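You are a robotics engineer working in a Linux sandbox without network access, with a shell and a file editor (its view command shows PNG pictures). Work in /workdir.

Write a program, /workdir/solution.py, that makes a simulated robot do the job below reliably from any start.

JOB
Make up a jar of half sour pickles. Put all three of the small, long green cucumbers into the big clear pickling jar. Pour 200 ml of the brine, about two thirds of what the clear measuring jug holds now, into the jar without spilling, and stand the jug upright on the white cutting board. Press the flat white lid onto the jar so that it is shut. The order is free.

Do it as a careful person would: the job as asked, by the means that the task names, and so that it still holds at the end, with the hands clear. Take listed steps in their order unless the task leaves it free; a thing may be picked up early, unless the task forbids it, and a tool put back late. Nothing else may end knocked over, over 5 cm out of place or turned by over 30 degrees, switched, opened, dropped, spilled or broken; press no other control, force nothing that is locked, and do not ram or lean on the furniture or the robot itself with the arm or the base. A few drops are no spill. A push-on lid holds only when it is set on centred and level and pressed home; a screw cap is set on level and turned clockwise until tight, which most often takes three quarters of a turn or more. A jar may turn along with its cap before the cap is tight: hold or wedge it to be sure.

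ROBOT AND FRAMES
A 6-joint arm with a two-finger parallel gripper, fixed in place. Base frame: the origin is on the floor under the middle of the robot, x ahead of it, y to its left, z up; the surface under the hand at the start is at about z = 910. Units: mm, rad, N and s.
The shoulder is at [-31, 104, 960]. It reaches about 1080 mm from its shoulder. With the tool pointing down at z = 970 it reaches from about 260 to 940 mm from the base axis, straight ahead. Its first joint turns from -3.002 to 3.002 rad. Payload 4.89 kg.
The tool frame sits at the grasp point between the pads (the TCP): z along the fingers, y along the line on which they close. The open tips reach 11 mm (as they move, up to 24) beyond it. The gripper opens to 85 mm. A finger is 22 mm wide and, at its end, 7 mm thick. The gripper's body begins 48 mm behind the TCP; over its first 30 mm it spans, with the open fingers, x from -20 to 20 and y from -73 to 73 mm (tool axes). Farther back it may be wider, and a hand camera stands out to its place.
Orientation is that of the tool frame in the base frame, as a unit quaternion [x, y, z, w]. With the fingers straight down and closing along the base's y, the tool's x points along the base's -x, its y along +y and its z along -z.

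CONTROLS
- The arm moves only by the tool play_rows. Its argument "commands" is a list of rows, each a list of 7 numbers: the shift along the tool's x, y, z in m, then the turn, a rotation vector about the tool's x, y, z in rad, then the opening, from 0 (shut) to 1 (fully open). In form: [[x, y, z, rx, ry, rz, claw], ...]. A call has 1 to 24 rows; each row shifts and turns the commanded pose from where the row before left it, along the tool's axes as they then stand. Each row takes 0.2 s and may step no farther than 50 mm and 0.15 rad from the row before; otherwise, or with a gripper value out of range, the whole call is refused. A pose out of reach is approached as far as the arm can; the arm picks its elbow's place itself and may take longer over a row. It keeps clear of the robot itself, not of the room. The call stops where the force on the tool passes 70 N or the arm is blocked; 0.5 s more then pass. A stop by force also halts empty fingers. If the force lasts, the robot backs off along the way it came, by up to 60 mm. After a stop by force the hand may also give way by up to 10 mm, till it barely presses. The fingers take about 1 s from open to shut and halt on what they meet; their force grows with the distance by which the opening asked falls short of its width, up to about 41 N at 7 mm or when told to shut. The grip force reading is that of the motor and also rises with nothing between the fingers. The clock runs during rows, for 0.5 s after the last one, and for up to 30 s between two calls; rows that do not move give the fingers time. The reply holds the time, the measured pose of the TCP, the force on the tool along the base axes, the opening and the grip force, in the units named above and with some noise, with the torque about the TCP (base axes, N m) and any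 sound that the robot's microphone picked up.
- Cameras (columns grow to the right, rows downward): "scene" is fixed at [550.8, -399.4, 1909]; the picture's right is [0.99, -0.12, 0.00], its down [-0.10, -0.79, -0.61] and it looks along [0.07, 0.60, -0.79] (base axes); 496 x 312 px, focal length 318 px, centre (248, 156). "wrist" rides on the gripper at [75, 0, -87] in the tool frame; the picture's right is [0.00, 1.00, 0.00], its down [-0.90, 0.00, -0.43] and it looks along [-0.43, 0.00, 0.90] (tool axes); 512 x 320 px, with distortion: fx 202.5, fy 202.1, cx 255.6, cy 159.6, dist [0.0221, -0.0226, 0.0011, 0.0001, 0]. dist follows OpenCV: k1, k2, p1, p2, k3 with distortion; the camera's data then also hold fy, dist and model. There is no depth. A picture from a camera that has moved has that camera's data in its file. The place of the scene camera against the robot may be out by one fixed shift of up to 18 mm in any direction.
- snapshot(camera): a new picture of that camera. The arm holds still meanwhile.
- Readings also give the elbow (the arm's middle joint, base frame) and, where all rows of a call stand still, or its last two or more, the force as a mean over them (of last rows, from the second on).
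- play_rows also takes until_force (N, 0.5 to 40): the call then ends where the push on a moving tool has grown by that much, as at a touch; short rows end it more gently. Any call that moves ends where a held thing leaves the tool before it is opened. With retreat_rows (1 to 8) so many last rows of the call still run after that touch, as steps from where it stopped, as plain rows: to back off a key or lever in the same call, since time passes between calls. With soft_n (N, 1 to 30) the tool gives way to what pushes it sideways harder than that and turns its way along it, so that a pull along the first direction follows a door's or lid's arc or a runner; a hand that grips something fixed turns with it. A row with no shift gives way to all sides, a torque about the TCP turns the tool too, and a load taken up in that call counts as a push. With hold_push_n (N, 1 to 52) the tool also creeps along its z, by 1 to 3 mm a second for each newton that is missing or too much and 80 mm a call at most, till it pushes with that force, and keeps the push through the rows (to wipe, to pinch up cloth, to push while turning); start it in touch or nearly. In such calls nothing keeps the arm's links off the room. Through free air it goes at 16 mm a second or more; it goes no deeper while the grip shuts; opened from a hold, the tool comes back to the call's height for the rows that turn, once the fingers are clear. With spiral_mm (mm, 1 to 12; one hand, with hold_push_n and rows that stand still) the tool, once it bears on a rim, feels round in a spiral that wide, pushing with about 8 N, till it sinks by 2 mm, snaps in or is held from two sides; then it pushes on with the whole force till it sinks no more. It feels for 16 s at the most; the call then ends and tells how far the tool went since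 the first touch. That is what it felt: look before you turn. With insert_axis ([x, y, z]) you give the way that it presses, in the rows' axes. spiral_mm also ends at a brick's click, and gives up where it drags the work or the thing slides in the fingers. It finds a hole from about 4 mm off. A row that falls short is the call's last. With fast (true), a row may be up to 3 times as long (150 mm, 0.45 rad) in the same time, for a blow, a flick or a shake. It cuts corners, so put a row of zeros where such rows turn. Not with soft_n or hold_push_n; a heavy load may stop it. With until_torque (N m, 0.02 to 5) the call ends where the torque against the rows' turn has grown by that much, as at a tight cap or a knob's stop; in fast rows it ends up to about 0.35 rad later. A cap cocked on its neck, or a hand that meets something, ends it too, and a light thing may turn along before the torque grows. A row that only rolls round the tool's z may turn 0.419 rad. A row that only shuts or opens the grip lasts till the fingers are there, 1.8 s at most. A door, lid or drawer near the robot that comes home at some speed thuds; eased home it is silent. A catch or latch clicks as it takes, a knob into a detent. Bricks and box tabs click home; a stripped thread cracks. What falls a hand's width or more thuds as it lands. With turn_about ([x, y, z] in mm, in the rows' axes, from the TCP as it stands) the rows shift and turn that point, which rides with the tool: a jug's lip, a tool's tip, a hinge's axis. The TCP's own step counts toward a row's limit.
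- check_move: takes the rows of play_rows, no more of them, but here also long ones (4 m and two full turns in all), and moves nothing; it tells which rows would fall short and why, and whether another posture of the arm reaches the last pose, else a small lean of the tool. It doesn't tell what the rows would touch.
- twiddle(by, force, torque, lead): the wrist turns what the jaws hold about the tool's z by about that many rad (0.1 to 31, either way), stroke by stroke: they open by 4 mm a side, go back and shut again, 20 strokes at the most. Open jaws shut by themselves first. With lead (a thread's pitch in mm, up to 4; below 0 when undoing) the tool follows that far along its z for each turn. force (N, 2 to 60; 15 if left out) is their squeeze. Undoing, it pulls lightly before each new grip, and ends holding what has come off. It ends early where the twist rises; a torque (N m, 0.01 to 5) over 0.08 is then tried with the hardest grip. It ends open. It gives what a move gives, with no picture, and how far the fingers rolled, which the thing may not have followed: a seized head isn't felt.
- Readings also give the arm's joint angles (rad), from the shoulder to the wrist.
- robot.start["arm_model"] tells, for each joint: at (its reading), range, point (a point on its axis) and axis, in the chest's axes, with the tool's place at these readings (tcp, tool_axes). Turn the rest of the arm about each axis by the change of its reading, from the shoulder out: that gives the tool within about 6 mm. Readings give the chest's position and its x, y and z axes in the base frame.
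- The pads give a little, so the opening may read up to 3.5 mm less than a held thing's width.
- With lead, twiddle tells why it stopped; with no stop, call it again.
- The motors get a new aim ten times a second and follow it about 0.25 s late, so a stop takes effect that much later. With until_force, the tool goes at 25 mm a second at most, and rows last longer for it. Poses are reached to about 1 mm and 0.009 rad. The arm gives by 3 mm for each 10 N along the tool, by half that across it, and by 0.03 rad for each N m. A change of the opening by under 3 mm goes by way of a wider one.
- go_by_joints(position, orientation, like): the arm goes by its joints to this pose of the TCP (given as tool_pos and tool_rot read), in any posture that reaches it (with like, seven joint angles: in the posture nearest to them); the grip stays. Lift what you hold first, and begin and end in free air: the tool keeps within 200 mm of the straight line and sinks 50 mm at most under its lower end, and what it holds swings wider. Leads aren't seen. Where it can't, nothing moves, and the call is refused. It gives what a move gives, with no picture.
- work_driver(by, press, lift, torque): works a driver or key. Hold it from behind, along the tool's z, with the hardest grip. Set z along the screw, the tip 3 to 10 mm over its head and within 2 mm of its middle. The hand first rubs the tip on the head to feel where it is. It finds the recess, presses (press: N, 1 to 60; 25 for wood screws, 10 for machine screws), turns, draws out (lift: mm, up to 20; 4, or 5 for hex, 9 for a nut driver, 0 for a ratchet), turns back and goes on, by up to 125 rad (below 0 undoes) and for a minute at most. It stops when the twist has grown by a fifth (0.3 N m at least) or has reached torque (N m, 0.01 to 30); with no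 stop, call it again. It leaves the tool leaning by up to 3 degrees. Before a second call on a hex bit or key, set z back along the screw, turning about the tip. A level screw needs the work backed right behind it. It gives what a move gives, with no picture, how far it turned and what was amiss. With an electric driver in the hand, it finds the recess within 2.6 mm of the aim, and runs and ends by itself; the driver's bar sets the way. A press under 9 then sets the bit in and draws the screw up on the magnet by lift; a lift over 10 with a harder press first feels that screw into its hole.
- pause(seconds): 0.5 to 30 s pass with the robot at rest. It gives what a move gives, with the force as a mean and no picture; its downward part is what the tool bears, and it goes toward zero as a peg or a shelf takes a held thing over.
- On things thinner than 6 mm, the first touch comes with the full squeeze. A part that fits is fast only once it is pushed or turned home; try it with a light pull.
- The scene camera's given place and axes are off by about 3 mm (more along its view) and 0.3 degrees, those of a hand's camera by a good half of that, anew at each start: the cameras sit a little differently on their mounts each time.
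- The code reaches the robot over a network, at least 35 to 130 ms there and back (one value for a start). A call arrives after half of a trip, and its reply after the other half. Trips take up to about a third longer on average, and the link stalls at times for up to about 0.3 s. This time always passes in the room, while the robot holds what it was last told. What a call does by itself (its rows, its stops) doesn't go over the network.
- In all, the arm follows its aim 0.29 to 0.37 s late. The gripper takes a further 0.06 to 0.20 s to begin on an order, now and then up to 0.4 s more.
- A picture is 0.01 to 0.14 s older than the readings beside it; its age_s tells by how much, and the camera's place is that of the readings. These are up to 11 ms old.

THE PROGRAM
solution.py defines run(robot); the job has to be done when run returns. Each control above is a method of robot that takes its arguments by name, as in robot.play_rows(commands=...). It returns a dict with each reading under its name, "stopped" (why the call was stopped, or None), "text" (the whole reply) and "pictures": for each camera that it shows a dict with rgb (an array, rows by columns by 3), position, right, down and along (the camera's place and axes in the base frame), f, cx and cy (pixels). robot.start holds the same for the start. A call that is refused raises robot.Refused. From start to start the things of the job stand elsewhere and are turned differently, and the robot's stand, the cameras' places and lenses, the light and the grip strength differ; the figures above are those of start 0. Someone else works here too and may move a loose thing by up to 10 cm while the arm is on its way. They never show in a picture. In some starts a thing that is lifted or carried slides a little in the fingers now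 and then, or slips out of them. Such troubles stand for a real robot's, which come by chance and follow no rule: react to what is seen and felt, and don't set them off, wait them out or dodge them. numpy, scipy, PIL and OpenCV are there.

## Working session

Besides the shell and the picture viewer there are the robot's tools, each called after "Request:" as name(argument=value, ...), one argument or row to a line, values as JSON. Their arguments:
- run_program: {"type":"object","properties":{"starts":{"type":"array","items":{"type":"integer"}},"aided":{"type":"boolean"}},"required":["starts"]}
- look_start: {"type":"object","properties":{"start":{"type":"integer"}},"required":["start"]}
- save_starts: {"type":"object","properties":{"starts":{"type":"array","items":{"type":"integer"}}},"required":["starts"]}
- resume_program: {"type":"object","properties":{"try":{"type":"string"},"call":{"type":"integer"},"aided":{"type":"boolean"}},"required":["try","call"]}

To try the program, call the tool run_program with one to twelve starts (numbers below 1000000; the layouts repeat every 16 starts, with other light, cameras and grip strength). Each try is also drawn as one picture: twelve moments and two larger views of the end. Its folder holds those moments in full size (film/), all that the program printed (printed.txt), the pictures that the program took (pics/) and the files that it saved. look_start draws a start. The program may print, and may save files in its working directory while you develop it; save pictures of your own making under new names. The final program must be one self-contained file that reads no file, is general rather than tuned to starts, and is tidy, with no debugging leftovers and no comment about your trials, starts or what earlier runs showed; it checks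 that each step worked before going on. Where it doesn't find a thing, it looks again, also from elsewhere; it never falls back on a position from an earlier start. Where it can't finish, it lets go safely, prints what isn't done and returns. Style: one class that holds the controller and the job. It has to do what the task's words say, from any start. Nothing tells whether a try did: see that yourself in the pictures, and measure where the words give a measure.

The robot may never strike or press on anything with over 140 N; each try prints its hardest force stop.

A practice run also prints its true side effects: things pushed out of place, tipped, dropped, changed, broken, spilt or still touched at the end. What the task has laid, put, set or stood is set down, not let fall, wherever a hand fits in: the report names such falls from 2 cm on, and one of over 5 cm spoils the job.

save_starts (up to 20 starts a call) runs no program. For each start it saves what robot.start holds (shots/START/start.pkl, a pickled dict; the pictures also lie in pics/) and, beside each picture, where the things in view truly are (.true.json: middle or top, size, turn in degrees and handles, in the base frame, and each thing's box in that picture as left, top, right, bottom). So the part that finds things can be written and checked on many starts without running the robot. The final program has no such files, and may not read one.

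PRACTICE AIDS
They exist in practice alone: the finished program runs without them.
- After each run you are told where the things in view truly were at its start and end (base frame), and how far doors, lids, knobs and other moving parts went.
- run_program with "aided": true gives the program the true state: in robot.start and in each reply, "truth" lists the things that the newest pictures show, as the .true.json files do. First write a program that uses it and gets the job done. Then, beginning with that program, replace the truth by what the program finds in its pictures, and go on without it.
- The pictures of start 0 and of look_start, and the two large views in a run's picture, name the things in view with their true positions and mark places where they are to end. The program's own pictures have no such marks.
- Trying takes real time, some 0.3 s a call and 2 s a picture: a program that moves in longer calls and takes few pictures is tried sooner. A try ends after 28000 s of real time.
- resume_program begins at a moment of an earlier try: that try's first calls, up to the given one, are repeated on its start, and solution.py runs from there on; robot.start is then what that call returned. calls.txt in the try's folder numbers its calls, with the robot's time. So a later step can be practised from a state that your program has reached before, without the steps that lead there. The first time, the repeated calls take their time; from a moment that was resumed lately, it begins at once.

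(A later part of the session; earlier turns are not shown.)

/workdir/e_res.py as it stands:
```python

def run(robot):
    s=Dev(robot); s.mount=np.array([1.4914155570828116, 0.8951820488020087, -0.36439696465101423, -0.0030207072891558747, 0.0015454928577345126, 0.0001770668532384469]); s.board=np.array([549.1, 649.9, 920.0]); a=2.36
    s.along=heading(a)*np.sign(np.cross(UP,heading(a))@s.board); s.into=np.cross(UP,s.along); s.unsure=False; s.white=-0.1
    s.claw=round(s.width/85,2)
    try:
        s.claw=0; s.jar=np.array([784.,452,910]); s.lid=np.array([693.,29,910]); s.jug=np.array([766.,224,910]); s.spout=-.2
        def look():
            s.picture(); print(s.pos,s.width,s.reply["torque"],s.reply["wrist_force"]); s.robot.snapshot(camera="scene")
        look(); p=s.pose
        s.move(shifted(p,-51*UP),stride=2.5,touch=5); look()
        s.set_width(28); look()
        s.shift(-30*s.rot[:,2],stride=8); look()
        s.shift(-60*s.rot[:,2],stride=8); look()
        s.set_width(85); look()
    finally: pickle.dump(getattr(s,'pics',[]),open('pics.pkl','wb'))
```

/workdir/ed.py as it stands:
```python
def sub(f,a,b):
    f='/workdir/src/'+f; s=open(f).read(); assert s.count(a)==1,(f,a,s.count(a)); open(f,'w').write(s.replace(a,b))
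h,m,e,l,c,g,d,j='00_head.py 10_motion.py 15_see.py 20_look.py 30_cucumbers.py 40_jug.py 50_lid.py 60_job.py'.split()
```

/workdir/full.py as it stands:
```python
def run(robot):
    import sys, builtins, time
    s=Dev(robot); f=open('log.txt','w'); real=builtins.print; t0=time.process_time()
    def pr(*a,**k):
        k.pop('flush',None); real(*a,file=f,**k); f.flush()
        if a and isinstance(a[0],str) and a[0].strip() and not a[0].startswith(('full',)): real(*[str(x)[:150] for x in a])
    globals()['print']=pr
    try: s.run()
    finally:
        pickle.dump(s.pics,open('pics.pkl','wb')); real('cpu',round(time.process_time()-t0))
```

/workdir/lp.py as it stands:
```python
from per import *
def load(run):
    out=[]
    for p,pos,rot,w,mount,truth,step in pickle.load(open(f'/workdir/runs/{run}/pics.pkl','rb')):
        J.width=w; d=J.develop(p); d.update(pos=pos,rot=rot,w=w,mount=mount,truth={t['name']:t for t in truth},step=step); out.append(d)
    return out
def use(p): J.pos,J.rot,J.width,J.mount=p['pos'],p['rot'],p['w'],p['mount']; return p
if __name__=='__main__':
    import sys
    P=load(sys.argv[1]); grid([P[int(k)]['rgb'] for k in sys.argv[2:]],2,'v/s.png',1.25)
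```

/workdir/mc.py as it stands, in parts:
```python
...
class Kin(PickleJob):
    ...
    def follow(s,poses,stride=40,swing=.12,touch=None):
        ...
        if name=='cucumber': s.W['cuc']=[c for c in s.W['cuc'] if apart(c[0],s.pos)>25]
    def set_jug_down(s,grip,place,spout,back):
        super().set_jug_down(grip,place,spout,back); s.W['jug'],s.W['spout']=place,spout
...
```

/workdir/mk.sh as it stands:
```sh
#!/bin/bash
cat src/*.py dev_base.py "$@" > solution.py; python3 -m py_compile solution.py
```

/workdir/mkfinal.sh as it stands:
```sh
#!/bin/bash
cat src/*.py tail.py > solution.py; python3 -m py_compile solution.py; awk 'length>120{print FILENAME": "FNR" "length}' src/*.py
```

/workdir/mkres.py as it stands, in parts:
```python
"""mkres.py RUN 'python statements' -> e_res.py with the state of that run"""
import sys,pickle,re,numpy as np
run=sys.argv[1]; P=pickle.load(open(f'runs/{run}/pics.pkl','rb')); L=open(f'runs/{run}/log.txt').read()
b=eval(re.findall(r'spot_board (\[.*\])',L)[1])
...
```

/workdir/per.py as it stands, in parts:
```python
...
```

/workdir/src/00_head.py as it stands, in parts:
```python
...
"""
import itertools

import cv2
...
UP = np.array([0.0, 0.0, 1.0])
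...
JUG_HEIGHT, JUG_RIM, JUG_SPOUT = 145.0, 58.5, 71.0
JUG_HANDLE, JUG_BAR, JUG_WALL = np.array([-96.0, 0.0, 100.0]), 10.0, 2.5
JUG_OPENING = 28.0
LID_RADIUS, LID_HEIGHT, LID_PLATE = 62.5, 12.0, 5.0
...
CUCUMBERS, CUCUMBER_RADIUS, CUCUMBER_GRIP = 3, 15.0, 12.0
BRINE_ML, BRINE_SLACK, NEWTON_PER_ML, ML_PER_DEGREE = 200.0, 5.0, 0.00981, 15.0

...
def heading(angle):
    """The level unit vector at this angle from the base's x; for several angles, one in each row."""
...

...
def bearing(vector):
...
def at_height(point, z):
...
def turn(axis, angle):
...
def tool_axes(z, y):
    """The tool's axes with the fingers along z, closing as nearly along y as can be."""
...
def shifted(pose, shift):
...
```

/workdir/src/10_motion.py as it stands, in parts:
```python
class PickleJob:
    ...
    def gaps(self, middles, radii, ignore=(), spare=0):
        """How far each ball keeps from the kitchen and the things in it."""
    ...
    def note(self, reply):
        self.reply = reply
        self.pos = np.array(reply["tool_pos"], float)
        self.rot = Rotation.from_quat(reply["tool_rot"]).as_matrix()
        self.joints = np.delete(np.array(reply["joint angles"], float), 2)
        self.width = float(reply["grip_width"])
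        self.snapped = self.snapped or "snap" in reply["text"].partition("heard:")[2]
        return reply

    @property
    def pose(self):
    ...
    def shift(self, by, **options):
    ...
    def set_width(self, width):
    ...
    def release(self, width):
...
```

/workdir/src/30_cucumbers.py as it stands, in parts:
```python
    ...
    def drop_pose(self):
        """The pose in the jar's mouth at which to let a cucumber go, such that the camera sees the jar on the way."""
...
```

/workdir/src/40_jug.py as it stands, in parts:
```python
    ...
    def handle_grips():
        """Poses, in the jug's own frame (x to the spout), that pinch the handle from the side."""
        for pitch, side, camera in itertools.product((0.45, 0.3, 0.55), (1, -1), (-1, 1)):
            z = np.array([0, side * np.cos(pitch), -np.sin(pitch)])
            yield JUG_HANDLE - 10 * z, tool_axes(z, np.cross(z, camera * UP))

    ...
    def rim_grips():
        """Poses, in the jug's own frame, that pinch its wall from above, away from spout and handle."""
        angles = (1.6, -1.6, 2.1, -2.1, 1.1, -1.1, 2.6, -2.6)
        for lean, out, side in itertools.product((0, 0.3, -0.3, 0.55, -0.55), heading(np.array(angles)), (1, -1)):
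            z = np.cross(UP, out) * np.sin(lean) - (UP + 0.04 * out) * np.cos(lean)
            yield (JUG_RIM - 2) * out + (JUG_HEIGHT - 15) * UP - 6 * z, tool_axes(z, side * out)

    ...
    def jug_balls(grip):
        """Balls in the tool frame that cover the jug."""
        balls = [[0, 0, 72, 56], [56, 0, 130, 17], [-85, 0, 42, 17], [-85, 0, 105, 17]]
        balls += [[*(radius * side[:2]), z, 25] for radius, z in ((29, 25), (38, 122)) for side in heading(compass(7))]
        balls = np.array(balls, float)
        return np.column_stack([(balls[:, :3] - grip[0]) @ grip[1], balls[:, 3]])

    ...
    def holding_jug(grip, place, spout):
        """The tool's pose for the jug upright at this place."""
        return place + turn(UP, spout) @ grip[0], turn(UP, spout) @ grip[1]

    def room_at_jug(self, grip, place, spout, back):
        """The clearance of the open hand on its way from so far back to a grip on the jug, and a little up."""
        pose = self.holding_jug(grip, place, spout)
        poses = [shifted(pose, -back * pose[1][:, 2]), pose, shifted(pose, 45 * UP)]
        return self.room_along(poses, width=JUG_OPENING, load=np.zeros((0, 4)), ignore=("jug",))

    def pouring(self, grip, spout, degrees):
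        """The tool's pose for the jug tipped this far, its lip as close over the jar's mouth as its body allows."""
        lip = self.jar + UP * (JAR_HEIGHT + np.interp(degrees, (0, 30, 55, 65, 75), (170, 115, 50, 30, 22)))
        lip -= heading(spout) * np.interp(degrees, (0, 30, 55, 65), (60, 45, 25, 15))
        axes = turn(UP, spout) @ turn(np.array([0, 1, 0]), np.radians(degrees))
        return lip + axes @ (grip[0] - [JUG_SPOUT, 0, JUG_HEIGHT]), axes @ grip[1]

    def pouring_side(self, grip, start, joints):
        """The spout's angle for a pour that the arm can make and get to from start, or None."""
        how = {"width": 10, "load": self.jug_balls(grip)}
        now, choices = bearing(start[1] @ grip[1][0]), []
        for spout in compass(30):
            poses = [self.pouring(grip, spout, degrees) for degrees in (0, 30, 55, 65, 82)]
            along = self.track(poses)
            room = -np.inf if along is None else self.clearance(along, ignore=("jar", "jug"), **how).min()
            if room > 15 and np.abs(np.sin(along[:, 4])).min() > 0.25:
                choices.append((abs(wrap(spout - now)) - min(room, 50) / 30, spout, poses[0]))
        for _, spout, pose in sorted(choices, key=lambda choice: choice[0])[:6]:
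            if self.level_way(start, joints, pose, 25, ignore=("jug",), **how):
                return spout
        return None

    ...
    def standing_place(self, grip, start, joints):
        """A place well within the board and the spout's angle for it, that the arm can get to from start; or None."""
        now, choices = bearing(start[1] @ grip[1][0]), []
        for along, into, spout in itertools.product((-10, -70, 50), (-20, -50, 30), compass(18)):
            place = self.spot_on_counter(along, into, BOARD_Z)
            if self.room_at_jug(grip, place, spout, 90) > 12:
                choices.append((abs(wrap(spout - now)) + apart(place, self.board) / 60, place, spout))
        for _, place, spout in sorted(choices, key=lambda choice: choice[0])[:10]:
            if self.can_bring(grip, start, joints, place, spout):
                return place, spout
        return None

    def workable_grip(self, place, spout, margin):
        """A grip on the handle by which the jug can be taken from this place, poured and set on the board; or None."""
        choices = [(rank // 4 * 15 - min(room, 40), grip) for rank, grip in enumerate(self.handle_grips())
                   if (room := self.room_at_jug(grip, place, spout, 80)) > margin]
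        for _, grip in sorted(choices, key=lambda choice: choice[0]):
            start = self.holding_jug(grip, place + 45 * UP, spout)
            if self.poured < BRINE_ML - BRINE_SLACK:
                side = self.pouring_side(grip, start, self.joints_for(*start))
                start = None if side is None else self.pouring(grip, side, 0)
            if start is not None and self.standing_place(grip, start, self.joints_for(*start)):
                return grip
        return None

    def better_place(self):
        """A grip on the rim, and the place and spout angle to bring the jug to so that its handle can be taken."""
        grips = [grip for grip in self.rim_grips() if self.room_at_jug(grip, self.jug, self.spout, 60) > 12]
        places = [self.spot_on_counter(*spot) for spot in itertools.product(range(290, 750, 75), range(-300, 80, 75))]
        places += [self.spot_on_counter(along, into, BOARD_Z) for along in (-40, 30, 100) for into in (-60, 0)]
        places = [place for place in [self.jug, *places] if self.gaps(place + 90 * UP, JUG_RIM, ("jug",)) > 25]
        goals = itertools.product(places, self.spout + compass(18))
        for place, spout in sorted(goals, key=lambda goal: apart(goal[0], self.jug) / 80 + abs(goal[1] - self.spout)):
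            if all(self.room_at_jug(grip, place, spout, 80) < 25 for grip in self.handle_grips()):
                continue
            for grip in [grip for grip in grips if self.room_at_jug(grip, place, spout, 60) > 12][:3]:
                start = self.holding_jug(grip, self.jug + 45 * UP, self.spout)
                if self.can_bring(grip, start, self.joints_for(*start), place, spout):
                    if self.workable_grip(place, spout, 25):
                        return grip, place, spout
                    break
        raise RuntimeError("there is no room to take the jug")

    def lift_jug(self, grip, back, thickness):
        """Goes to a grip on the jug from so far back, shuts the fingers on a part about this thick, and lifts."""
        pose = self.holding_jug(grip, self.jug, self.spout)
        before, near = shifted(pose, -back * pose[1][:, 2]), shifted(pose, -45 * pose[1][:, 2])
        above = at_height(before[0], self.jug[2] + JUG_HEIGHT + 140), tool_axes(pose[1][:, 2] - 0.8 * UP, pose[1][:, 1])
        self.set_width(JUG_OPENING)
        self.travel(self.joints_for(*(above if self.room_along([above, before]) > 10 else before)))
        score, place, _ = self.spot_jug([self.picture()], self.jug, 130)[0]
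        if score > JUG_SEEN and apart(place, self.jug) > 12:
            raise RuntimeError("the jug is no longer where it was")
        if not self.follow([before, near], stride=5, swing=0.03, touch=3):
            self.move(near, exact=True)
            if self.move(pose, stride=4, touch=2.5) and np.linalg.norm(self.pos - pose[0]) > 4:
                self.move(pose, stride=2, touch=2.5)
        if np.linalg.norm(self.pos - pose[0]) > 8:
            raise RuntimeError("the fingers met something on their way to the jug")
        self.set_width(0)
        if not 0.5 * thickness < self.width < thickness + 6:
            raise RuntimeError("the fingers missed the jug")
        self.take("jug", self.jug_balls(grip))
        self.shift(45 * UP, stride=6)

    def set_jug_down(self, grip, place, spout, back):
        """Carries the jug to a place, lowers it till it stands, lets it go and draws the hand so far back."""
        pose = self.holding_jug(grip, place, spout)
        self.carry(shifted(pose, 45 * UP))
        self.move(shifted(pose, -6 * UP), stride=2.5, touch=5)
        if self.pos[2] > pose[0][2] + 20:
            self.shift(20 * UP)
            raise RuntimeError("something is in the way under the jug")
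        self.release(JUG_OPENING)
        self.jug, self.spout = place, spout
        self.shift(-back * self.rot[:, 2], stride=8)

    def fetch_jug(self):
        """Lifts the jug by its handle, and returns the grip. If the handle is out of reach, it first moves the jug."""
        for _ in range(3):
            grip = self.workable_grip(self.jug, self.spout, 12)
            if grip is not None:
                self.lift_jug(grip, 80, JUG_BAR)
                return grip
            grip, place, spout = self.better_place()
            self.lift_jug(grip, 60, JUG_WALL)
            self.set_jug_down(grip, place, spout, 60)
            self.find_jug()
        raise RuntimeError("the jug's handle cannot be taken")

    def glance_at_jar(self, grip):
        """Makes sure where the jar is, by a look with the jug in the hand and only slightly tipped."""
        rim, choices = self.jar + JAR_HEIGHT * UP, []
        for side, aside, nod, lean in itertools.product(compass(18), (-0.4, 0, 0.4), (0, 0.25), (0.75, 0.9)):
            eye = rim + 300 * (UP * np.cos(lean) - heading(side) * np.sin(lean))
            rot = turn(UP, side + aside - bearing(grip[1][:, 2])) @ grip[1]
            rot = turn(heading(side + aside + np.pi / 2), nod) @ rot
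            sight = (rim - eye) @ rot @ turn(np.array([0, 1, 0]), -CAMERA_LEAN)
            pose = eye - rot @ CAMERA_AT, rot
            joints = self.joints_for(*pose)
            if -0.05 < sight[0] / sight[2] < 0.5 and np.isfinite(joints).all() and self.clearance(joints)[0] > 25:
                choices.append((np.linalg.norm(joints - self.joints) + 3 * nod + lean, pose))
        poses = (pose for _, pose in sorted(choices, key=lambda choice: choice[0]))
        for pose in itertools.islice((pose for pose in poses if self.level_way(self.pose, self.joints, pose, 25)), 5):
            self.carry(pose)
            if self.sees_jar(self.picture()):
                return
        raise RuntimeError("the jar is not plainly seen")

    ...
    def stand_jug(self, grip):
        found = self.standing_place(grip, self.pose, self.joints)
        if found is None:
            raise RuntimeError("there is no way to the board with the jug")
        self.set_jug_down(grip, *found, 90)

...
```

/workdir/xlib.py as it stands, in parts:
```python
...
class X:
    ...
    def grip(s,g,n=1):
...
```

View /workdir/v/s.png

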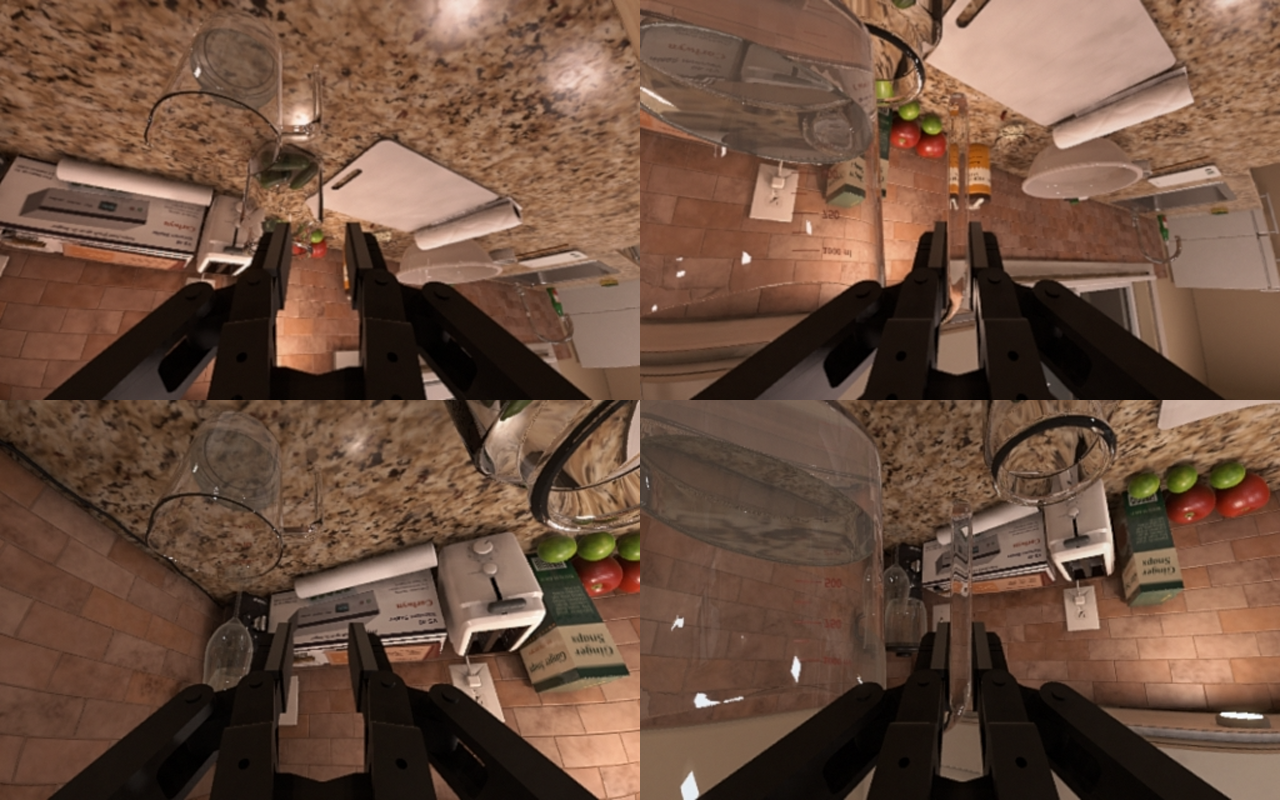

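```bash
cd /workdir && export OMP_NUM_THREADS=1 OPENBLAS_NUM_THREADS=1; cp -r src old/src_e; python3 - <<'E'
from ed import *
sub(h,'import itertools\n','import collections\nimport itertools\n')
sub(h,'''], float)


def unit''','''], float)

# A grip on the jug, in the jug's own frame (x to the spout): the tool's pose, the thickness of the part
# that is pinched, and the shifts by which the open fingers get clear of it.
Grip = collections.namedtuple("Grip", "place axes thickness way_out")


def unit''')
sub(h,'JUG_OPENING = 28.0','JUG_OPENING, JUG_RELEASE = 28.0, 36.0')
sub(g,'''        """Poses, in the jug's own frame (x to the spout), that pinch the handle from the side."""''','''        """Grips that pinch the handle from the side. The fingers leave it level, so as not to catch under its top."""''')
sub(g,'yield JUG_HANDLE - 10 * z, tool_axes(z, np.cross(z, camera * UP))','yield Grip(JUG_HANDLE - 10 * z, tool_axes(z, np.cross(z, camera * UP)), JUG_BAR,\n                       [at_height(-42 * z, -2), -85 * z])')
sub(g,'''        """Poses, in the jug's own frame, that pinch its wall from above, away from spout and handle."""''','''        """Grips that pinch the jug's wall from above, away from spout and handle."""''')
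sub(g,'yield (JUG_RIM - 2) * out + (JUG_HEIGHT - 15) * UP - 6 * z, tool_axes(z, side * out)','place = (JUG_RIM - 2) * out + (JUG_HEIGHT - 15) * UP - 6 * z\n            yield Grip(place, tool_axes(z, side * out), JUG_WALL, [-60 * z])')
sub(g,'(balls[:, :3] - grip[0]) @ grip[1]','(balls[:, :3] - grip.place) @ grip.axes')
sub(g,'''        return place + turn(UP, spout) @ grip[0], turn(UP, spout) @ grip[1]

    def room_at_jug(self, grip, place, spout, back):
        """The clearance of the open hand on its way from so far back to a grip on the jug, and a little up."""
        pose = self.holding_jug(grip, place, spout)
        poses = [shifted(pose, -back * pose[1][:, 2]), pose, shifted(pose, 45 * UP)]
''','''        return place + turn(UP, spout) @ grip.place, turn(UP, spout) @ grip.axes

    def leaving_jug(self, grip, place, spout):
        """The poses by which the open hand leaves the jug at this place."""
        return [self.holding_jug(grip, place + turn(UP, spout) @ shift, spout) for shift in grip.way_out]

    def room_at_jug(self, grip, place, spout):
        """The clearance of the open hand on its way to a grip on the jug, and a little up."""
        pose = self.holding_jug(grip, place, spout)
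        poses = [*self.leaving_jug(grip, place, spout)[::-1], pose, shifted(pose, 45 * UP)]
''')
sub(g,'axes @ (grip[0] - [JUG_SPOUT, 0, JUG_HEIGHT]), axes @ grip[1]','axes @ (grip.place - [JUG_SPOUT, 0, JUG_HEIGHT]), axes @ grip.axes')
s=open('src/'+g).read()
s=s.replace('start[1] @ grip[1][0]','start[1] @ grip.axes[0]').replace(', spout, 90) > 12',', spout) > 12').replace(', spout, 80))',', spout))').replace('self.spout, 60) > 12','self.spout) > 12').replace(', spout, 80) < 25',', spout) < 25').replace(', spout, 60) > 12',', spout) > 12')
s=s.replace('bearing(grip[1][:, 2])) @ grip[1]','bearing(grip.axes[:, 2])) @ grip.axes')
open('src/'+g,'w').write(s)
sub(g,'''    def lift_jug(self, grip, back, thickness):
        """Goes to a grip on the jug from so far back, shuts the fingers on a part about this thick, and lifts."""
        pose = self.holding_jug(grip, self.jug, self.spout)
        before, near = shifted(pose, -back * pose[1][:, 2]), shifted(pose, -45 * pose[1][:, 2])
''','''    def lift_jug(self, grip):
        """Makes sure that the jug is still there, takes it by this grip, and lifts it."""
        pose = self.holding_jug(grip, self.jug, self.spout)
        before, near = self.leaving_jug(grip, self.jug, self.spout)[-1], shifted(pose, -45 * pose[1][:, 2])
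''')
sub(g,'0.5 * thickness < self.width < thickness + 6','0.5 * grip.thickness < self.width < grip.thickness + 6')
sub(g,'''    def set_jug_down(self, grip, place, spout, back):
        """Carries the jug to a place, lowers it till it stands, lets it go and draws the hand so far back."""''','''    def set_jug_down(self, grip, place, spout):
        """Carries the jug to a place, lowers it till it stands, lets it go and draws the hand back."""''')
sub(g,'''        self.release(JUG_OPENING)
        self.jug, self.spout = place, spout
        self.shift(-back * self.rot[:, 2], stride=8)
''','''        self.release(JUG_RELEASE)
        self.jug, self.spout = place, spout
        self.follow(self.leaving_jug(grip, place, spout), stride=5)
''')
sub(g,'self.lift_jug(grip, 80, JUG_BAR)','self.lift_jug(grip)')
sub(g,'self.lift_jug(grip, 60, JUG_WALL)','self.lift_jug(grip)')
sub(g,'self.set_jug_down(grip, place, spout, 60)','self.set_jug_down(grip, place, spout)')
sub(g,'self.set_jug_down(grip, *found, 90)','self.set_jug_down(grip, *found)')
s=open('mc.py').read().replace('grip,place,spout,back','grip,place,spout'); open('mc.py','w').write(s)
E
grep -n "grip\[" src/40_jug.py; ./mkfinal.sh; python3 - <<'E'
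import glob,re
for d in sorted(glob.glob('/workdir/runs/0[23][2368]_start*')):
    try: L=open(d+'/log.txt').read()
    except: continue
    if ' pour ' not in L: continue
    seg=L[L.index('fetch_jug'):L.index(' pour ')]
    w=[float(x) for x in re.findall(r'weigh ([\d.]+) \(\((?:\d+),\)',seg)]
    print(d[-12:],[round((w[0]-x)/.00981) for x in w[1:]])
E
```

```text
/028_start41 [21, 93, 150, 188, 199]
/028_start42 [22, 75, 155, 178, 193, 204]
/028_start43 [10, 68, 140, 188, 191, 207]
/028_start44 [45, 97, 145, 191, 195, 206]
/028_start45 [15, 90, 146, 190, 191, 198]
/028_start46 [19, 94, 140, 188, 211]
/028_start47 [18, 95, 162, 181, 198]
/028_start48 [19, 80, 146, 188, 202]
/028_start49 [22, 90, 143, 192, 194, 193, 197]
/028_start50 [34, 85, 154, 181, 196]
/028_start51 [11, 93, 141, 194, 189, 197]
/028_start52 [5, 86, 148, 189, 195, 201]
/032_start17 [14, 107, 156, 180, 192, 196]
/032_start27 [5, 87, 151, 190, 187, 198]
s/032_start3 [30, 100, 149, 190, 189, 198]
/032_start31 [12, 78, 150, 181, 201]
/032_start43 [18, 75, 138, 186, 203]
/032_start48 [14, 72, 151, 185, 193, 211]
s/032_start9 [13, 87, 131, 190, 208]
/033_start22 [28, 85, 146, 193, 194, 194, 214]
/033_start53 [12, 50, 157, 175, 200]
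/033_start54 [47, 83, 151, 196]
/033_start55 [18, 84, 139, 190, 195, 203]
/033_start56 [12, 81, 163, 174, 197]
/033_start58 [22, 81, 144, 185, 203]
/033_start60 [31, 88, 161, 182, 202]
/033_start62 [6, 85, 148, 186, 194, 191, 202]
```

```bash
cd /workdir && python3 - <<'E'
from ed import *
sub(h,'200.0, 5.0, 0.00981','200.0, 7.0, 0.00981')
E
python3 mkres.py 033_start53 's.claw=0; s.jar=np.array([784.,452,910]); s.lid=np.array([693.,29,910]); s.jug=np.array([766.,224,910]); s.spout=-.2
        grip=min(s.handle_grips(),key=lambda g:np.abs(turn(UP,-.7)@g.axes-s.rot).max()); s.take("jug",s.jug_balls(grip))
        def look():
            s.picture(); print(s.pos,s.width,s.reply["torque"],s.reply["wrist_force"])
        place=np.array([527.9,642.7,920]); pose=s.holding_jug(grip,place,-.7)
        s.move(shifted(pose,-6*UP),stride=2.5,touch=5); look()
        s.release(JUG_RELEASE); look(); s.jug,s.spout=place,-.7
        a,b=s.leaving_jug(grip,place,-.7); mid=((a[0]+s.pos)/2,a[1])
        for p in (mid,a,b): s.follow([p],stride=5); look()
        print(s.jug_on_board())' && ./mk.sh e_res.py
```

```text
(no output)
```

Request:
resume_program(
  try="033_start53",
  call=181,
  aided=true,
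)

```text
start 53: the program ran to its end; ended at 421 s after 22 calls; force stops 0; side effects: none; picture: runs/035_start53/film.png
truly, at the start (base frame, mm): pickling cucumber middle [546.0, 672.0, 935.0], turned -129.0 degrees; pickling jar middle [786.0, 453.0, 1005.0], turned -50.0 degrees; pickling cucumber middle [510.0, 524.0, 934.0], turned 95.0 degrees; pickling cucumber middle [634.0, 628.0, 934.0], turned 40.0 degrees; measuring jug middle [753.0, 227.0, 982.0], turned 168.0 degrees; cutting board top [536.0, 664.0, 920.0], turned -45.0 degrees
truly, at the end (base frame, mm): pickling jar middle [786.0, 453.0, 1005.0], turned -50.0 degrees; pickling cucumber middle [766.0, 478.0, 932.0], turned 38.0 degrees; measuring jug middle [520.0, 642.0, 992.0], turned 138.0 degrees; cutting board top [536.0, 664.0, 920.0], turned -45.0 degrees; cutting board middle [550.0, 651.0, 915.0], turned -44.0 degrees; paper towel roll middle [368.0, 820.0, 945.0], turned -138.0 degrees; dried chili pepper middle [623.0, 836.0, 912.0], turned -93.0 degrees; small glass bowl middle [597.0, 902.0, 933.0], turned -45.0 degrees; paper towel middle [331.0, 819.0, 910.0]; lime middle [846.0, 749.0, 933.0], turned 35.0 degrees
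 * 394.0 [449.8, 697.3, 1034.7] [-0.5, 1.1, -2.2] [0.08, 0.04, -0.02] 10.1 37.4 ['stopped in row 17: the force on the tool changed by as much as was ask']
 pic 0 jar[786,453,1005]y-50t0jug[514,650,999]y141t8
[ 449.7  697.5 1035.1] 10.1 [-0.02, -0.16, -0.02] [0.4, 0.1, 0.2]
 pic 1 jar[786,453,1005]y-50t0jug[521,642,993]y137t0lid[701,1017,1086]y136t0
[ 449.4  697.6 1034.6] 35.7 [-0.01, -0.05, -0.03] [0.3, -0.4, -0.3]
 pic 2 jar[786,453,1005]y-50t0jug[520,642,992]y138t0lid[701,1017,1086]y136t0
[ 437.5  682.7 1027.9] 35.7 [0.0, 0.0, -0.02] [0.6, 0.0, 0.0]
 pic 3 jar[786,453,1005]y-50t0jug[520,642,992]y138t0
[ 423.7  668.7 1023.1] 35.7 [-0.02, -0.03, -0.02] [-0.7, -0.1, -0.5]
 pic 4 jar[786,453,1005]y-50t0jug[520,642,992]y138t0
[ 399.4  639.8 1060.5] 35.7 [-0.01, 0.01, 0.0] [-0.2, -0.2, 0.7]
 pic 5 jar[786,453,1005]y-50t0jug[520,642,992]y138t0
 420.6 spot_jug [[0.82, [530.8, 631.7, 920.0], -0.72], [0.05, [452.2, 662.5, 920.0], 2.89], [0.02, [497.7, 641.3, 920.0], 1.68]] 
True
```

```bash
cd /workdir && python3 lp.py 035_start53 0 1 2 3 4 5
```

```text
(no output)
```

View /workdir/v/s.png

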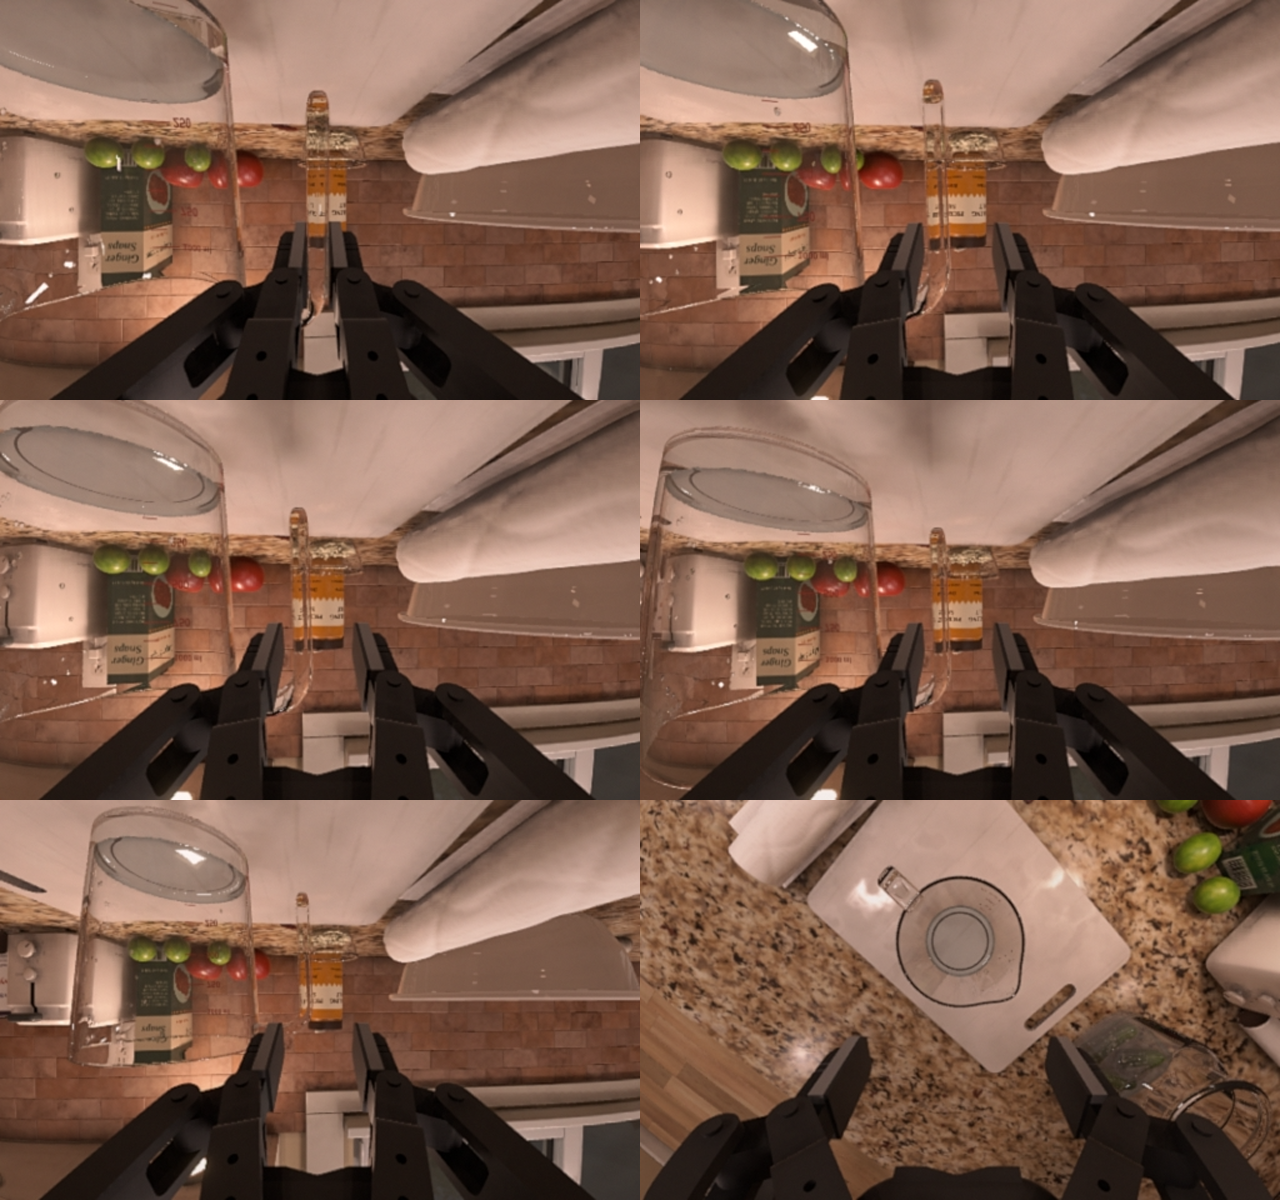

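```bash
cd /workdir && cat > shaky.py <<'E'
class Shaky(Dev):
    def __init__(s,robot):
        super().__init__(robot); s.r=np.random.default_rng(int(abs(robot.start['pictures']['wrist']['rgb'].astype(int).sum()))); s.done=set()
    def once(s,k):
        if k in s.done: return False
        s.done.add(k); return True
    def off(s,name,radius):
        p=getattr(s,name)
        for _ in range(200):
            d=heading(s.r.uniform(0,7))*s.r.uniform(50,100); q=p+d
            u,v=(q-s.board)@s.along,(q-s.board)@s.into
            if s.gaps(q+(radius+5)*UP,radius,(name,))>0 and u>270 and v>-360 and np.hypot(*q[:2])<950:
                setattr(s,name,q); print('SHAKE',name,d.round()); return
    def fetch_cucumber(s):
        if s.once('cuc'):
            d=heading(s.r.uniform(0,7))*60; s.cucumbers=[(m+d,a) for m,a in s.cucumbers]; print('SHAKE cucumbers',d.round())
        super().fetch_cucumber()
    def drop_cucumber(s):
        if s.inside==0 and s.once('jar0'): s.off('jar',76)
        if s.inside==1 and s.once('drop'):
            goal=shifted(s.drop_pose(),100*UP); f=s.r.uniform(.2,.6)
            s.follow([shifted(s.pose,80*UP)]); s.follow([(at_height(s.pos+f*(goal[0]-s.pos),s.pos[2]),s.rot)])
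            c=s.claw; s.set_width(45); s.set_width(c*85); print('SHAKE dropped at',s.pos.round())
        super().drop_cucumber()
    def fetch_jug(s):
        if s.once('jug'): s.off('jug',60)
        return super().fetch_jug()
    def glance_at_jar(s,grip):
        if s.once('jar1'): s.off('jar',76)
        super().glance_at_jar(grip)
    def slide_lid(s):
        if s.once('lid'): s.off('lid',62)
        super().slide_lid()
    def set_lid_on(s,u):
        if s.once('jar2'): s.off('jar',76)
        super().set_lid_on(u)
    def lid_on_jar(s):
        if s.once('jar3'):
            a=s.jar; l=s.lid; s.lid=None; s.off('jar',76); s.lid=l+s.jar-a
        return super().lid_on_jar()
E
sed 's/s=Dev(robot)/s=Shaky(robot)/' full.py > full_shaky.py; ./mk.sh shaky.py full_shaky.py
```

```text
(no output)
```

Request:
run_program(
  starts=[53,57,59,61,63,64],
  aided=true,
)

```text
start 53: the program ran to its end; ended at 972 s after 503 calls; force stops 0; side effects: none; picture: runs/036_start53/film.png
truly, at the start (base frame, mm): pickling cucumber middle [546.0, 672.0, 935.0], turned -129.0 degrees; pickling jar middle [786.0, 453.0, 1005.0], turned -50.0 degrees; pickling cucumber middle [510.0, 524.0, 934.0], turned 95.0 degrees; pickling cucumber middle [634.0, 628.0, 934.0], turned 40.0 degrees; measuring jug middle [753.0, 227.0, 982.0], turned 168.0 degrees; cutting board top [536.0, 664.0, 920.0], turned -45.0 degrees
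truly, at the end (base frame, mm): pickling jar middle [786.0, 453.0, 1005.0], turned -50.0 degrees; measuring jug middle [521.0, 645.0, 992.0], turned 140.0 degrees; cutting board top [536.0, 664.0, 920.0], turned -45.0 degrees; jar lid middle [786.0, 453.0, 1097.0], turned -86.0 degrees; cutting board middle [550.0, 651.0, 915.0], turned -44.0 degrees; dried chili pepper middle [623.0, 836.0, 912.0], turned -93.0 degrees; paper towel roll middle [368.0, 820.0, 945.0], turned -138.0 degrees; small glass bowl middle [597.0, 902.0, 933.0], turned -45.0 degrees; lime middle [846.0, 749.0, 933.0], turned 35.0 degrees; cancel button middle [935.0, 560.0, 987.0], slid to -0.0 (shut 0.0, open 2.0); lime middle [884.0, 696.0, 933.0], turned -35.0 degrees; lime middle [808.0, 823.0, 933.0], turned -40.0 degrees; paper towel middle [331.0, 819.0, 910.0]
truly, parts that move: browning dial turns from 0 (shut) to 250 (open) degrees: 0 at the start, 0 to 0 on the way, 0 at the end; toaster lever slides from 0 (shut) to 48 (open) mm: -0 at the start, -0 to -0 on the way, -0 at the end; cancel button slides from 0 (shut) to 2 (open) mm: -0 at the start, -0 to -0 on the way, -0 at the end; box flap turns from 0 (shut) to 150 (open) degrees: -0 at the start, -0 to -0 on the way, -0 at the end; wall cupboard light button slides from 0 (shut) to 2 (open) mm: -0 at the start, -0 to -0 on the way, -0 at the end; bowl cupboard drawer slides from 0 (shut) to 475 (open) mm: 0 at the start, 0 to 0 on the way, 0 at the end
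SHAKE cucumbers [ -6. -60.   0.]
Trouble at 80 s: the cucumber is no longer where it was
SHAKE jar [ 39. -53.   0.]
SHAKE dropped at [ 597.  623. 1097.]
Trouble at 184 s: the cucumber did not go into the jar's mouth
SHAKE jug [ 24. -57.   0.]
Trouble at 342 s: the fingers missed the jug
SHAKE jar [ 7. 61.  0.]
Trouble at 475 s: the jar is not plainly seen
SHAKE lid [87. 19.  0.]
SHAKE jar [-83. -35.   0.]
Trouble at 795 s: the jar is not plainly seen
SHAKE jar [76. 20.  0.]
3 cucumbers and about 195 ml of brine went into the jar, and it is shut.
cpu 45

start 57: the program ran to its end; ended at 756 s after 411 calls; force stops 0; side effects: none; picture: runs/036_start57/film.png
truly, at the start (base frame, mm): pickling cucumber middle [475.0, 602.0, 935.0], turned -129.0 degrees; pickling jar middle [633.0, 293.0, 1005.0], turned 6.0 degrees; pickling cucumber middle [356.0, 654.0, 934.0], turned 150.0 degrees; pickling cucumber middle [412.0, 503.0, 934.0], turned 94.0 degrees; measuring jug middle [906.0, 94.0, 982.0], turned 125.0 degrees; cutting board top [466.0, 593.0, 920.0], turned -45.0 degrees
truly, at the end (base frame, mm): pickling jar middle [634.0, 293.0, 1005.0], turned 6.0 degrees; measuring jug middle [451.0, 582.0, 992.0], turned 142.0 degrees; cutting board top [466.0, 593.0, 920.0], turned -45.0 degrees; cutting board middle [479.0, 580.0, 915.0], turned -44.0 degrees; paper towel roll middle [298.0, 749.0, 945.0], turned -138.0 degrees; dried chili pepper middle [552.0, 765.0, 912.0], turned -93.0 degrees; small glass bowl middle [526.0, 831.0, 933.0], turned -45.0 degrees; paper towel middle [260.0, 748.0, 910.0]; salt lid middle [630.0, 946.0, 1086.0], turned 136.0 degrees; jar lid middle [634.0, 293.0, 1097.0], turned -87.0 degrees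; measuring spoon middle [635.0, 963.0, 1091.0], turned -107.0 degrees; lime middle [738.0, 752.0, 933.0], turned -40.0 degrees; salt canister middle [630.0, 946.0, 1001.0], turned 136.0 degrees; lime middle [775.0, 678.0, 933.0], turned 35.0 degrees
truly, parts that move: toaster lever slides from 0 (shut) to 48 (open) mm: -0 at the start, -0 to -0 on the way, -0 at the end; cancel button slides from 0 (shut) to 2 (open) mm: -0 at the start, -0 to -0 on the way, -0 at the end; browning dial turns from 0 (shut) to 250 (open) degrees: 0 at the start, 0 to 0 on the way, 0 at the end; blender speed dial turns from 0 (shut) to 120 (open) degrees: 0 at the start, 0 to 0 on the way, 0 at the end; box flap turns from 0 (shut) to 150 (open) degrees: -0 at the start, -0 to -0 on the way, -0 at the end; wall cupboard light button slides from 0 (shut) to 2 (open) mm: -0 at the start, -0 to -0 on the way, -0 at the end
SHAKE cucumbers [ 29. -52.   0.]
Trouble at 82 s: the cucumber is no longer where it was
SHAKE jar [90. 17.  0.]
SHAKE dropped at [ 472.  448. 1096.]
Trouble at 210 s: the cucumber did not go into the jar's mouth
SHAKE jug [-49.  12.   0.]
Trouble at 337 s: the jug is no longer where it was
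SHAKE jar [51.  4.  0.]
SHAKE lid [ 1. 53.  0.]
SHAKE jar [60. 43.  0.]
SHAKE jar [86. 33.  0.]
3 cucumbers and about 195 ml of brine went into the jar, and it is shut.
cpu 38

start 59: the program ran to its end; ended at 924 s after 489 calls; force stops 0; side effects: none; picture: runs/036_start59/film.png
truly, at the start (base frame, mm): pickling cucumber middle [439.0, 637.0, 935.0], turned -129.0 degrees; pickling jar middle [698.0, 426.0, 1005.0], turned -175.0 degrees; pickling cucumber middle [325.0, 604.0, 934.0], turned -13.0 degrees; pickling cucumber middle [411.0, 521.0, 934.0], turned 22.0 degrees; measuring jug middle [896.0, 93.0, 982.0], turned 83.0 degrees; cutting board top [430.0, 629.0, 920.0], turned -45.0 degrees
truly, at the end (base frame, mm): measuring jug middle [419.0, 622.0, 992.0], turned 125.0 degrees; cutting board top [430.0, 629.0, 920.0], turned -45.0 degrees; cutting board middle [444.0, 615.0, 915.0], turned -44.0 degrees; paper towel roll middle [262.0, 785.0, 945.0], turned -138.0 degrees; dried chili pepper middle [517.0, 800.0, 912.0], turned -93.0 degrees; paper towel middle [225.0, 783.0, 910.0]; small glass bowl middle [491.0, 866.0, 933.0], turned -45.0 degrees; jar lid middle [696.0, 426.0, 1097.0], turned -85.0 degrees; salt lid middle [595.0, 982.0, 1086.0], turned 136.0 degrees; lime middle [702.0, 788.0, 933.0], turned -40.0 degrees
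truly, parts that move: toaster lever slides from 0 (shut) to 48 (open) mm: -0 at the start, -0 to -0 on the way, -0 at the end; cancel button slides from 0 (shut) to 2 (open) mm: -0 at the start, -0 to -0 on the way, -0 at the end; browning dial turns from 0 (shut) to 250 (open) degrees: 0 at the start, 0 to 0 on the way, 0 at the end; blender speed dial turns from 0 (shut) to 120 (open) degrees: 0 at the start, 0 to 0 on the way, 0 at the end; box flap turns from 0 (shut) to 150 (open) degrees: -0 at the start, -0 to -0 on the way, -0 at the end; wall cupboard light button slides from 0 (shut) to 2 (open) mm: -0 at the start, -0 to -0 on the way, -0 at the end; bowl cupboard drawer slides from 0 (shut) to 475 (open) mm: 0 at the start, 0 to 0 on the way, 0 at the end
SHAKE cucumbers [32. 50.  0.]
Trouble at 81 s: the cucumber is no longer where it was
SHAKE jar [ 46. -23.   0.]
SHAKE dropped at [ 501.  495. 1096.]
Trouble at 202 s: the cucumber did not go into the jar's mouth
SHAKE jug [-1. 79.  0.]
Trouble at 338 s: the jug is no longer where it was
SHAKE jar [51. 15.  0.]
Trouble at 467 s: the jar is not plainly seen
SHAKE lid [60. 56.  0.]
SHAKE jar [ 91. -22.   0.]
Trouble at 761 s: there is no way to the jar with the lid
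SHAKE jar [-68.   5.   0.]
3 cucumbers and about 203 ml of brine went into the jar, and it is shut.
cpu 46

start 61: the program ran to its end; ended at 791 s after 398 calls; force stops 0; side effects: none; picture: runs/036_start61/film.png
truly, at the start (base frame, mm): pickling cucumber middle [510.0, 637.0, 935.0], turned -129.0 degrees; pickling jar middle [661.0, 298.0, 1005.0], turned 164.0 degrees; pickling cucumber middle [501.0, 763.0, 934.0], turned 168.0 degrees; pickling cucumber middle [572.0, 503.0, 934.0], turned 20.0 degrees; measuring jug middle [861.0, 140.0, 982.0], turned 179.0 degrees; cutting board top [501.0, 629.0, 920.0], turned -45.0 degrees
truly, at the end (base frame, mm): pickling jar middle [661.0, 298.0, 1005.0], turned 164.0 degrees; measuring jug middle [483.0, 616.0, 992.0], turned 163.0 degrees; cutting board top [501.0, 629.0, 920.0], turned -45.0 degrees; cutting board middle [515.0, 615.0, 915.0], turned -44.0 degrees; paper towel roll middle [333.0, 785.0, 945.0], turned -138.0 degrees; dried chili pepper middle [588.0, 801.0, 912.0], turned -93.0 degrees; paper towel middle [296.0, 783.0, 910.0]; small glass bowl middle [562.0, 866.0, 933.0], turned -45.0 degrees; jar lid middle [661.0, 298.0, 1097.0], turned -87.0 degrees; salt lid middle [666.0, 982.0, 1086.0], turned 136.0 degrees; lime middle [773.0, 788.0, 933.0], turned -40.0 degrees
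truly, parts that move: browning dial turns from 0 (shut) to 250 (open) degrees: 0 at the start, 0 to 0 on the way, 0 at the end; toaster lever slides from 0 (shut) to 48 (open) mm: -0 at the start, -0 to -0 on the way, -0 at the end; cancel button slides from 0 (shut) to 2 (open) mm: -0 at the start, -0 to -0 on the way, -0 at the end; bowl cupboard drawer slides from 0 (shut) to 475 (open) mm: 0 at the start, 0 to 0 on the way, 0 at the end; wall cupboard light button slides from 0 (shut) to 2 (open) mm: -0 at the start, -0 to -0 on the way, -0 at the end; box flap turns from 0 (shut) to 150 (open) degrees: -0 at the start, -0 to -0 on the way, -0 at the end
SHAKE cucumbers [56. 20.  0.]
Trouble at 83 s: the cucumber is no longer where it was
SHAKE jar [-52. -14.   0.]
SHAKE dropped at [ 558.  591. 1072.]
Trouble at 194 s: the cucumber did not go into the jar's mouth
SHAKE jug [18. 52.  0.]
Trouble at 331 s: the jug is no longer where it was
SHAKE jar [69. -7.  0.]
SHAKE lid [-0. 97.  0.]
SHAKE jar [ 30. -89.   0.]
SHAKE jar [ 52. -56.   0.]
3 cucumbers and about 194 ml of brine went into the jar, and it is shut.
cpu 38

start 63: the program ran to its end; ended at 770 s after 417 calls; force stops 0; side effects: none; picture: runs/036_start63/film.png
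truly, at the start (base frame, mm): pickling cucumber middle [475.0, 602.0, 935.0], turned -129.0 degrees; pickling jar middle [659.0, 314.0, 1005.0], turned -157.0 degrees; pickling cucumber middle [348.0, 593.0, 934.0], turned 114.0 degrees; pickling cucumber middle [477.0, 464.0, 934.0], turned 135.0 degrees; measuring jug middle [821.0, 128.0, 982.0], turned 121.0 degrees; cutting board top [466.0, 593.0, 920.0], turned -45.0 degrees
truly, at the end (base frame, mm): pickling jar middle [659.0, 314.0, 1005.0], turned -157.0 degrees; measuring jug middle [456.0, 589.0, 992.0], turned 125.0 degrees; cutting board top [466.0, 593.0, 920.0], turned -45.0 degrees; cutting board middle [479.0, 580.0, 915.0], turned -44.0 degrees; paper towel roll middle [298.0, 749.0, 945.0], turned -138.0 degrees; dried chili pepper middle [552.0, 765.0, 912.0], turned -93.0 degrees; paper towel middle [260.0, 748.0, 910.0]; small glass bowl middle [526.0, 831.0, 933.0], turned -45.0 degrees; jar lid middle [659.0, 314.0, 1097.0], turned -86.0 degrees; lime middle [738.0, 752.0, 933.0], turned -40.0 degrees
truly, parts that move: cancel button slides from 0 (shut) to 2 (open) mm: -0 at the start, -0 to -0 on the way, -0 at the end; toaster lever slides from 0 (shut) to 48 (open) mm: -0 at the start, -0 to -0 on the way, -0 at the end; browning dial turns from 0 (shut) to 250 (open) degrees: 0 at the start, 0 to 0 on the way, 0 at the end; box flap turns from 0 (shut) to 150 (open) degrees: -0 at the start, -0 to -0 on the way, -0 at the end; bowl cupboard drawer slides from 0 (shut) to 475 (open) mm: 0 at the start, 0 to 0 on the way, 0 at the end
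SHAKE cucumbers [-29.  53.   0.]
Trouble at 80 s: the cucumber is no longer where it was
SHAKE jar [88. 37.  0.]
SHAKE dropped at [ 549.  400. 1097.]
Trouble at 199 s: the cucumber did not go into the jar's mouth
SHAKE jug [-55. -21.   0.]
Trouble at 353 s: the fingers missed the jug
SHAKE jar [-32. -52.   0.]
SHAKE lid [-17.  62.   0.]
SHAKE jar [72. -7.  0.]
SHAKE jar [-51. -10.   0.]
3 cucumbers and about 197 ml of brine went into the jar, and it is shut.
cpu 41

start 64: the program ran to its end; ended at 813 s after 428 calls; force stops 0; side effects: none; picture: runs/036_start64/film.png
truly, at the start (base frame, mm): pickling cucumber middle [475.0, 602.0, 935.0], turned -129.0 degrees; pickling jar middle [791.0, 315.0, 1005.0], turned 65.0 degrees; pickling cucumber middle [410.0, 728.0, 934.0], turned 11.0 degrees; pickling cucumber middle [526.0, 477.0, 934.0], turned 40.0 degrees; measuring jug middle [929.0, 50.0, 982.0], turned 109.0 degrees; cutting board top [466.0, 593.0, 920.0], turned -45.0 degrees
truly, at the end (base frame, mm): pickling jar middle [791.0, 315.0, 1005.0], turned 65.0 degrees; measuring jug middle [445.0, 573.0, 992.0], turned 140.0 degrees; cutting board top [464.0, 595.0, 920.0], turned -45.0 degrees; cutting board middle [478.0, 581.0, 915.0], turned -44.0 degrees; paper towel roll middle [298.0, 749.0, 945.0], turned -138.0 degrees; dried chili pepper middle [552.0, 765.0, 912.0], turned -93.0 degrees; small glass bowl middle [526.0, 831.0, 933.0], turned -45.0 degrees; paper towel middle [260.0, 748.0, 910.0]; salt lid middle [630.0, 946.0, 1086.0], turned 136.0 degrees; lime middle [738.0, 752.0, 933.0], turned -40.0 degrees; measuring spoon middle [635.0, 963.0, 1091.0], turned -107.0 degrees; lime middle [775.0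, 678.0, 933.0], turned 35.0 degrees; salt canister middle [630.0, 946.0, 1001.0], turned 136.0 degrees
truly, parts that move: toaster lever slides from 0 (shut) to 48 (open) mm: -0 at the start, -0 to -0 on the way, -0 at the end; box flap turns from 0 (shut) to 150 (open) degrees: -0 at the start, -0 to -0 on the way, -0 at the end; cancel button slides from 0 (shut) to 2 (open) mm: -0 at the start, -0 to -0 on the way, -0 at the end; browning dial turns from 0 (shut) to 250 (open) degrees: 0 at the start, 0 to 0 on the way, 0 at the end; bowl cupboard drawer slides from 0 (shut) to 475 (open) mm: 0 at the start, 0 to 0 on the way, 0 at the end; blender speed dial turns from 0 (shut) to 120 (open) degrees: 0 at the start, 0 to 0 on the way, 0 at the end; wall cupboard light button slides from 0 (shut) to 2 (open) mm: -0 at the start, -0 to -0 on the way, -0 at the end
SHAKE cucumbers [ 5. 60.  0.]
Trouble at 76 s: the cucumber is no longer where it was
SHAKE jar [-46.  43.   0.]
SHAKE dropped at [ 647.  445. 1099.]
Trouble at 186 s: the cucumber did not go into the jar's mouth
SHAKE jug [-69. -39.   0.]
Trouble at 312 s: the jug is no longer where it was
SHAKE jar [59. 12.  0.]
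SHAKE lid [ 0. 69.  0.]
SHAKE jar [-53.  20.   0.]
SHAKE jar [-48. -71.   0.]
3 cucumbers and about 199 ml of brine went into the jar, and it is shut.
cpu 38
```

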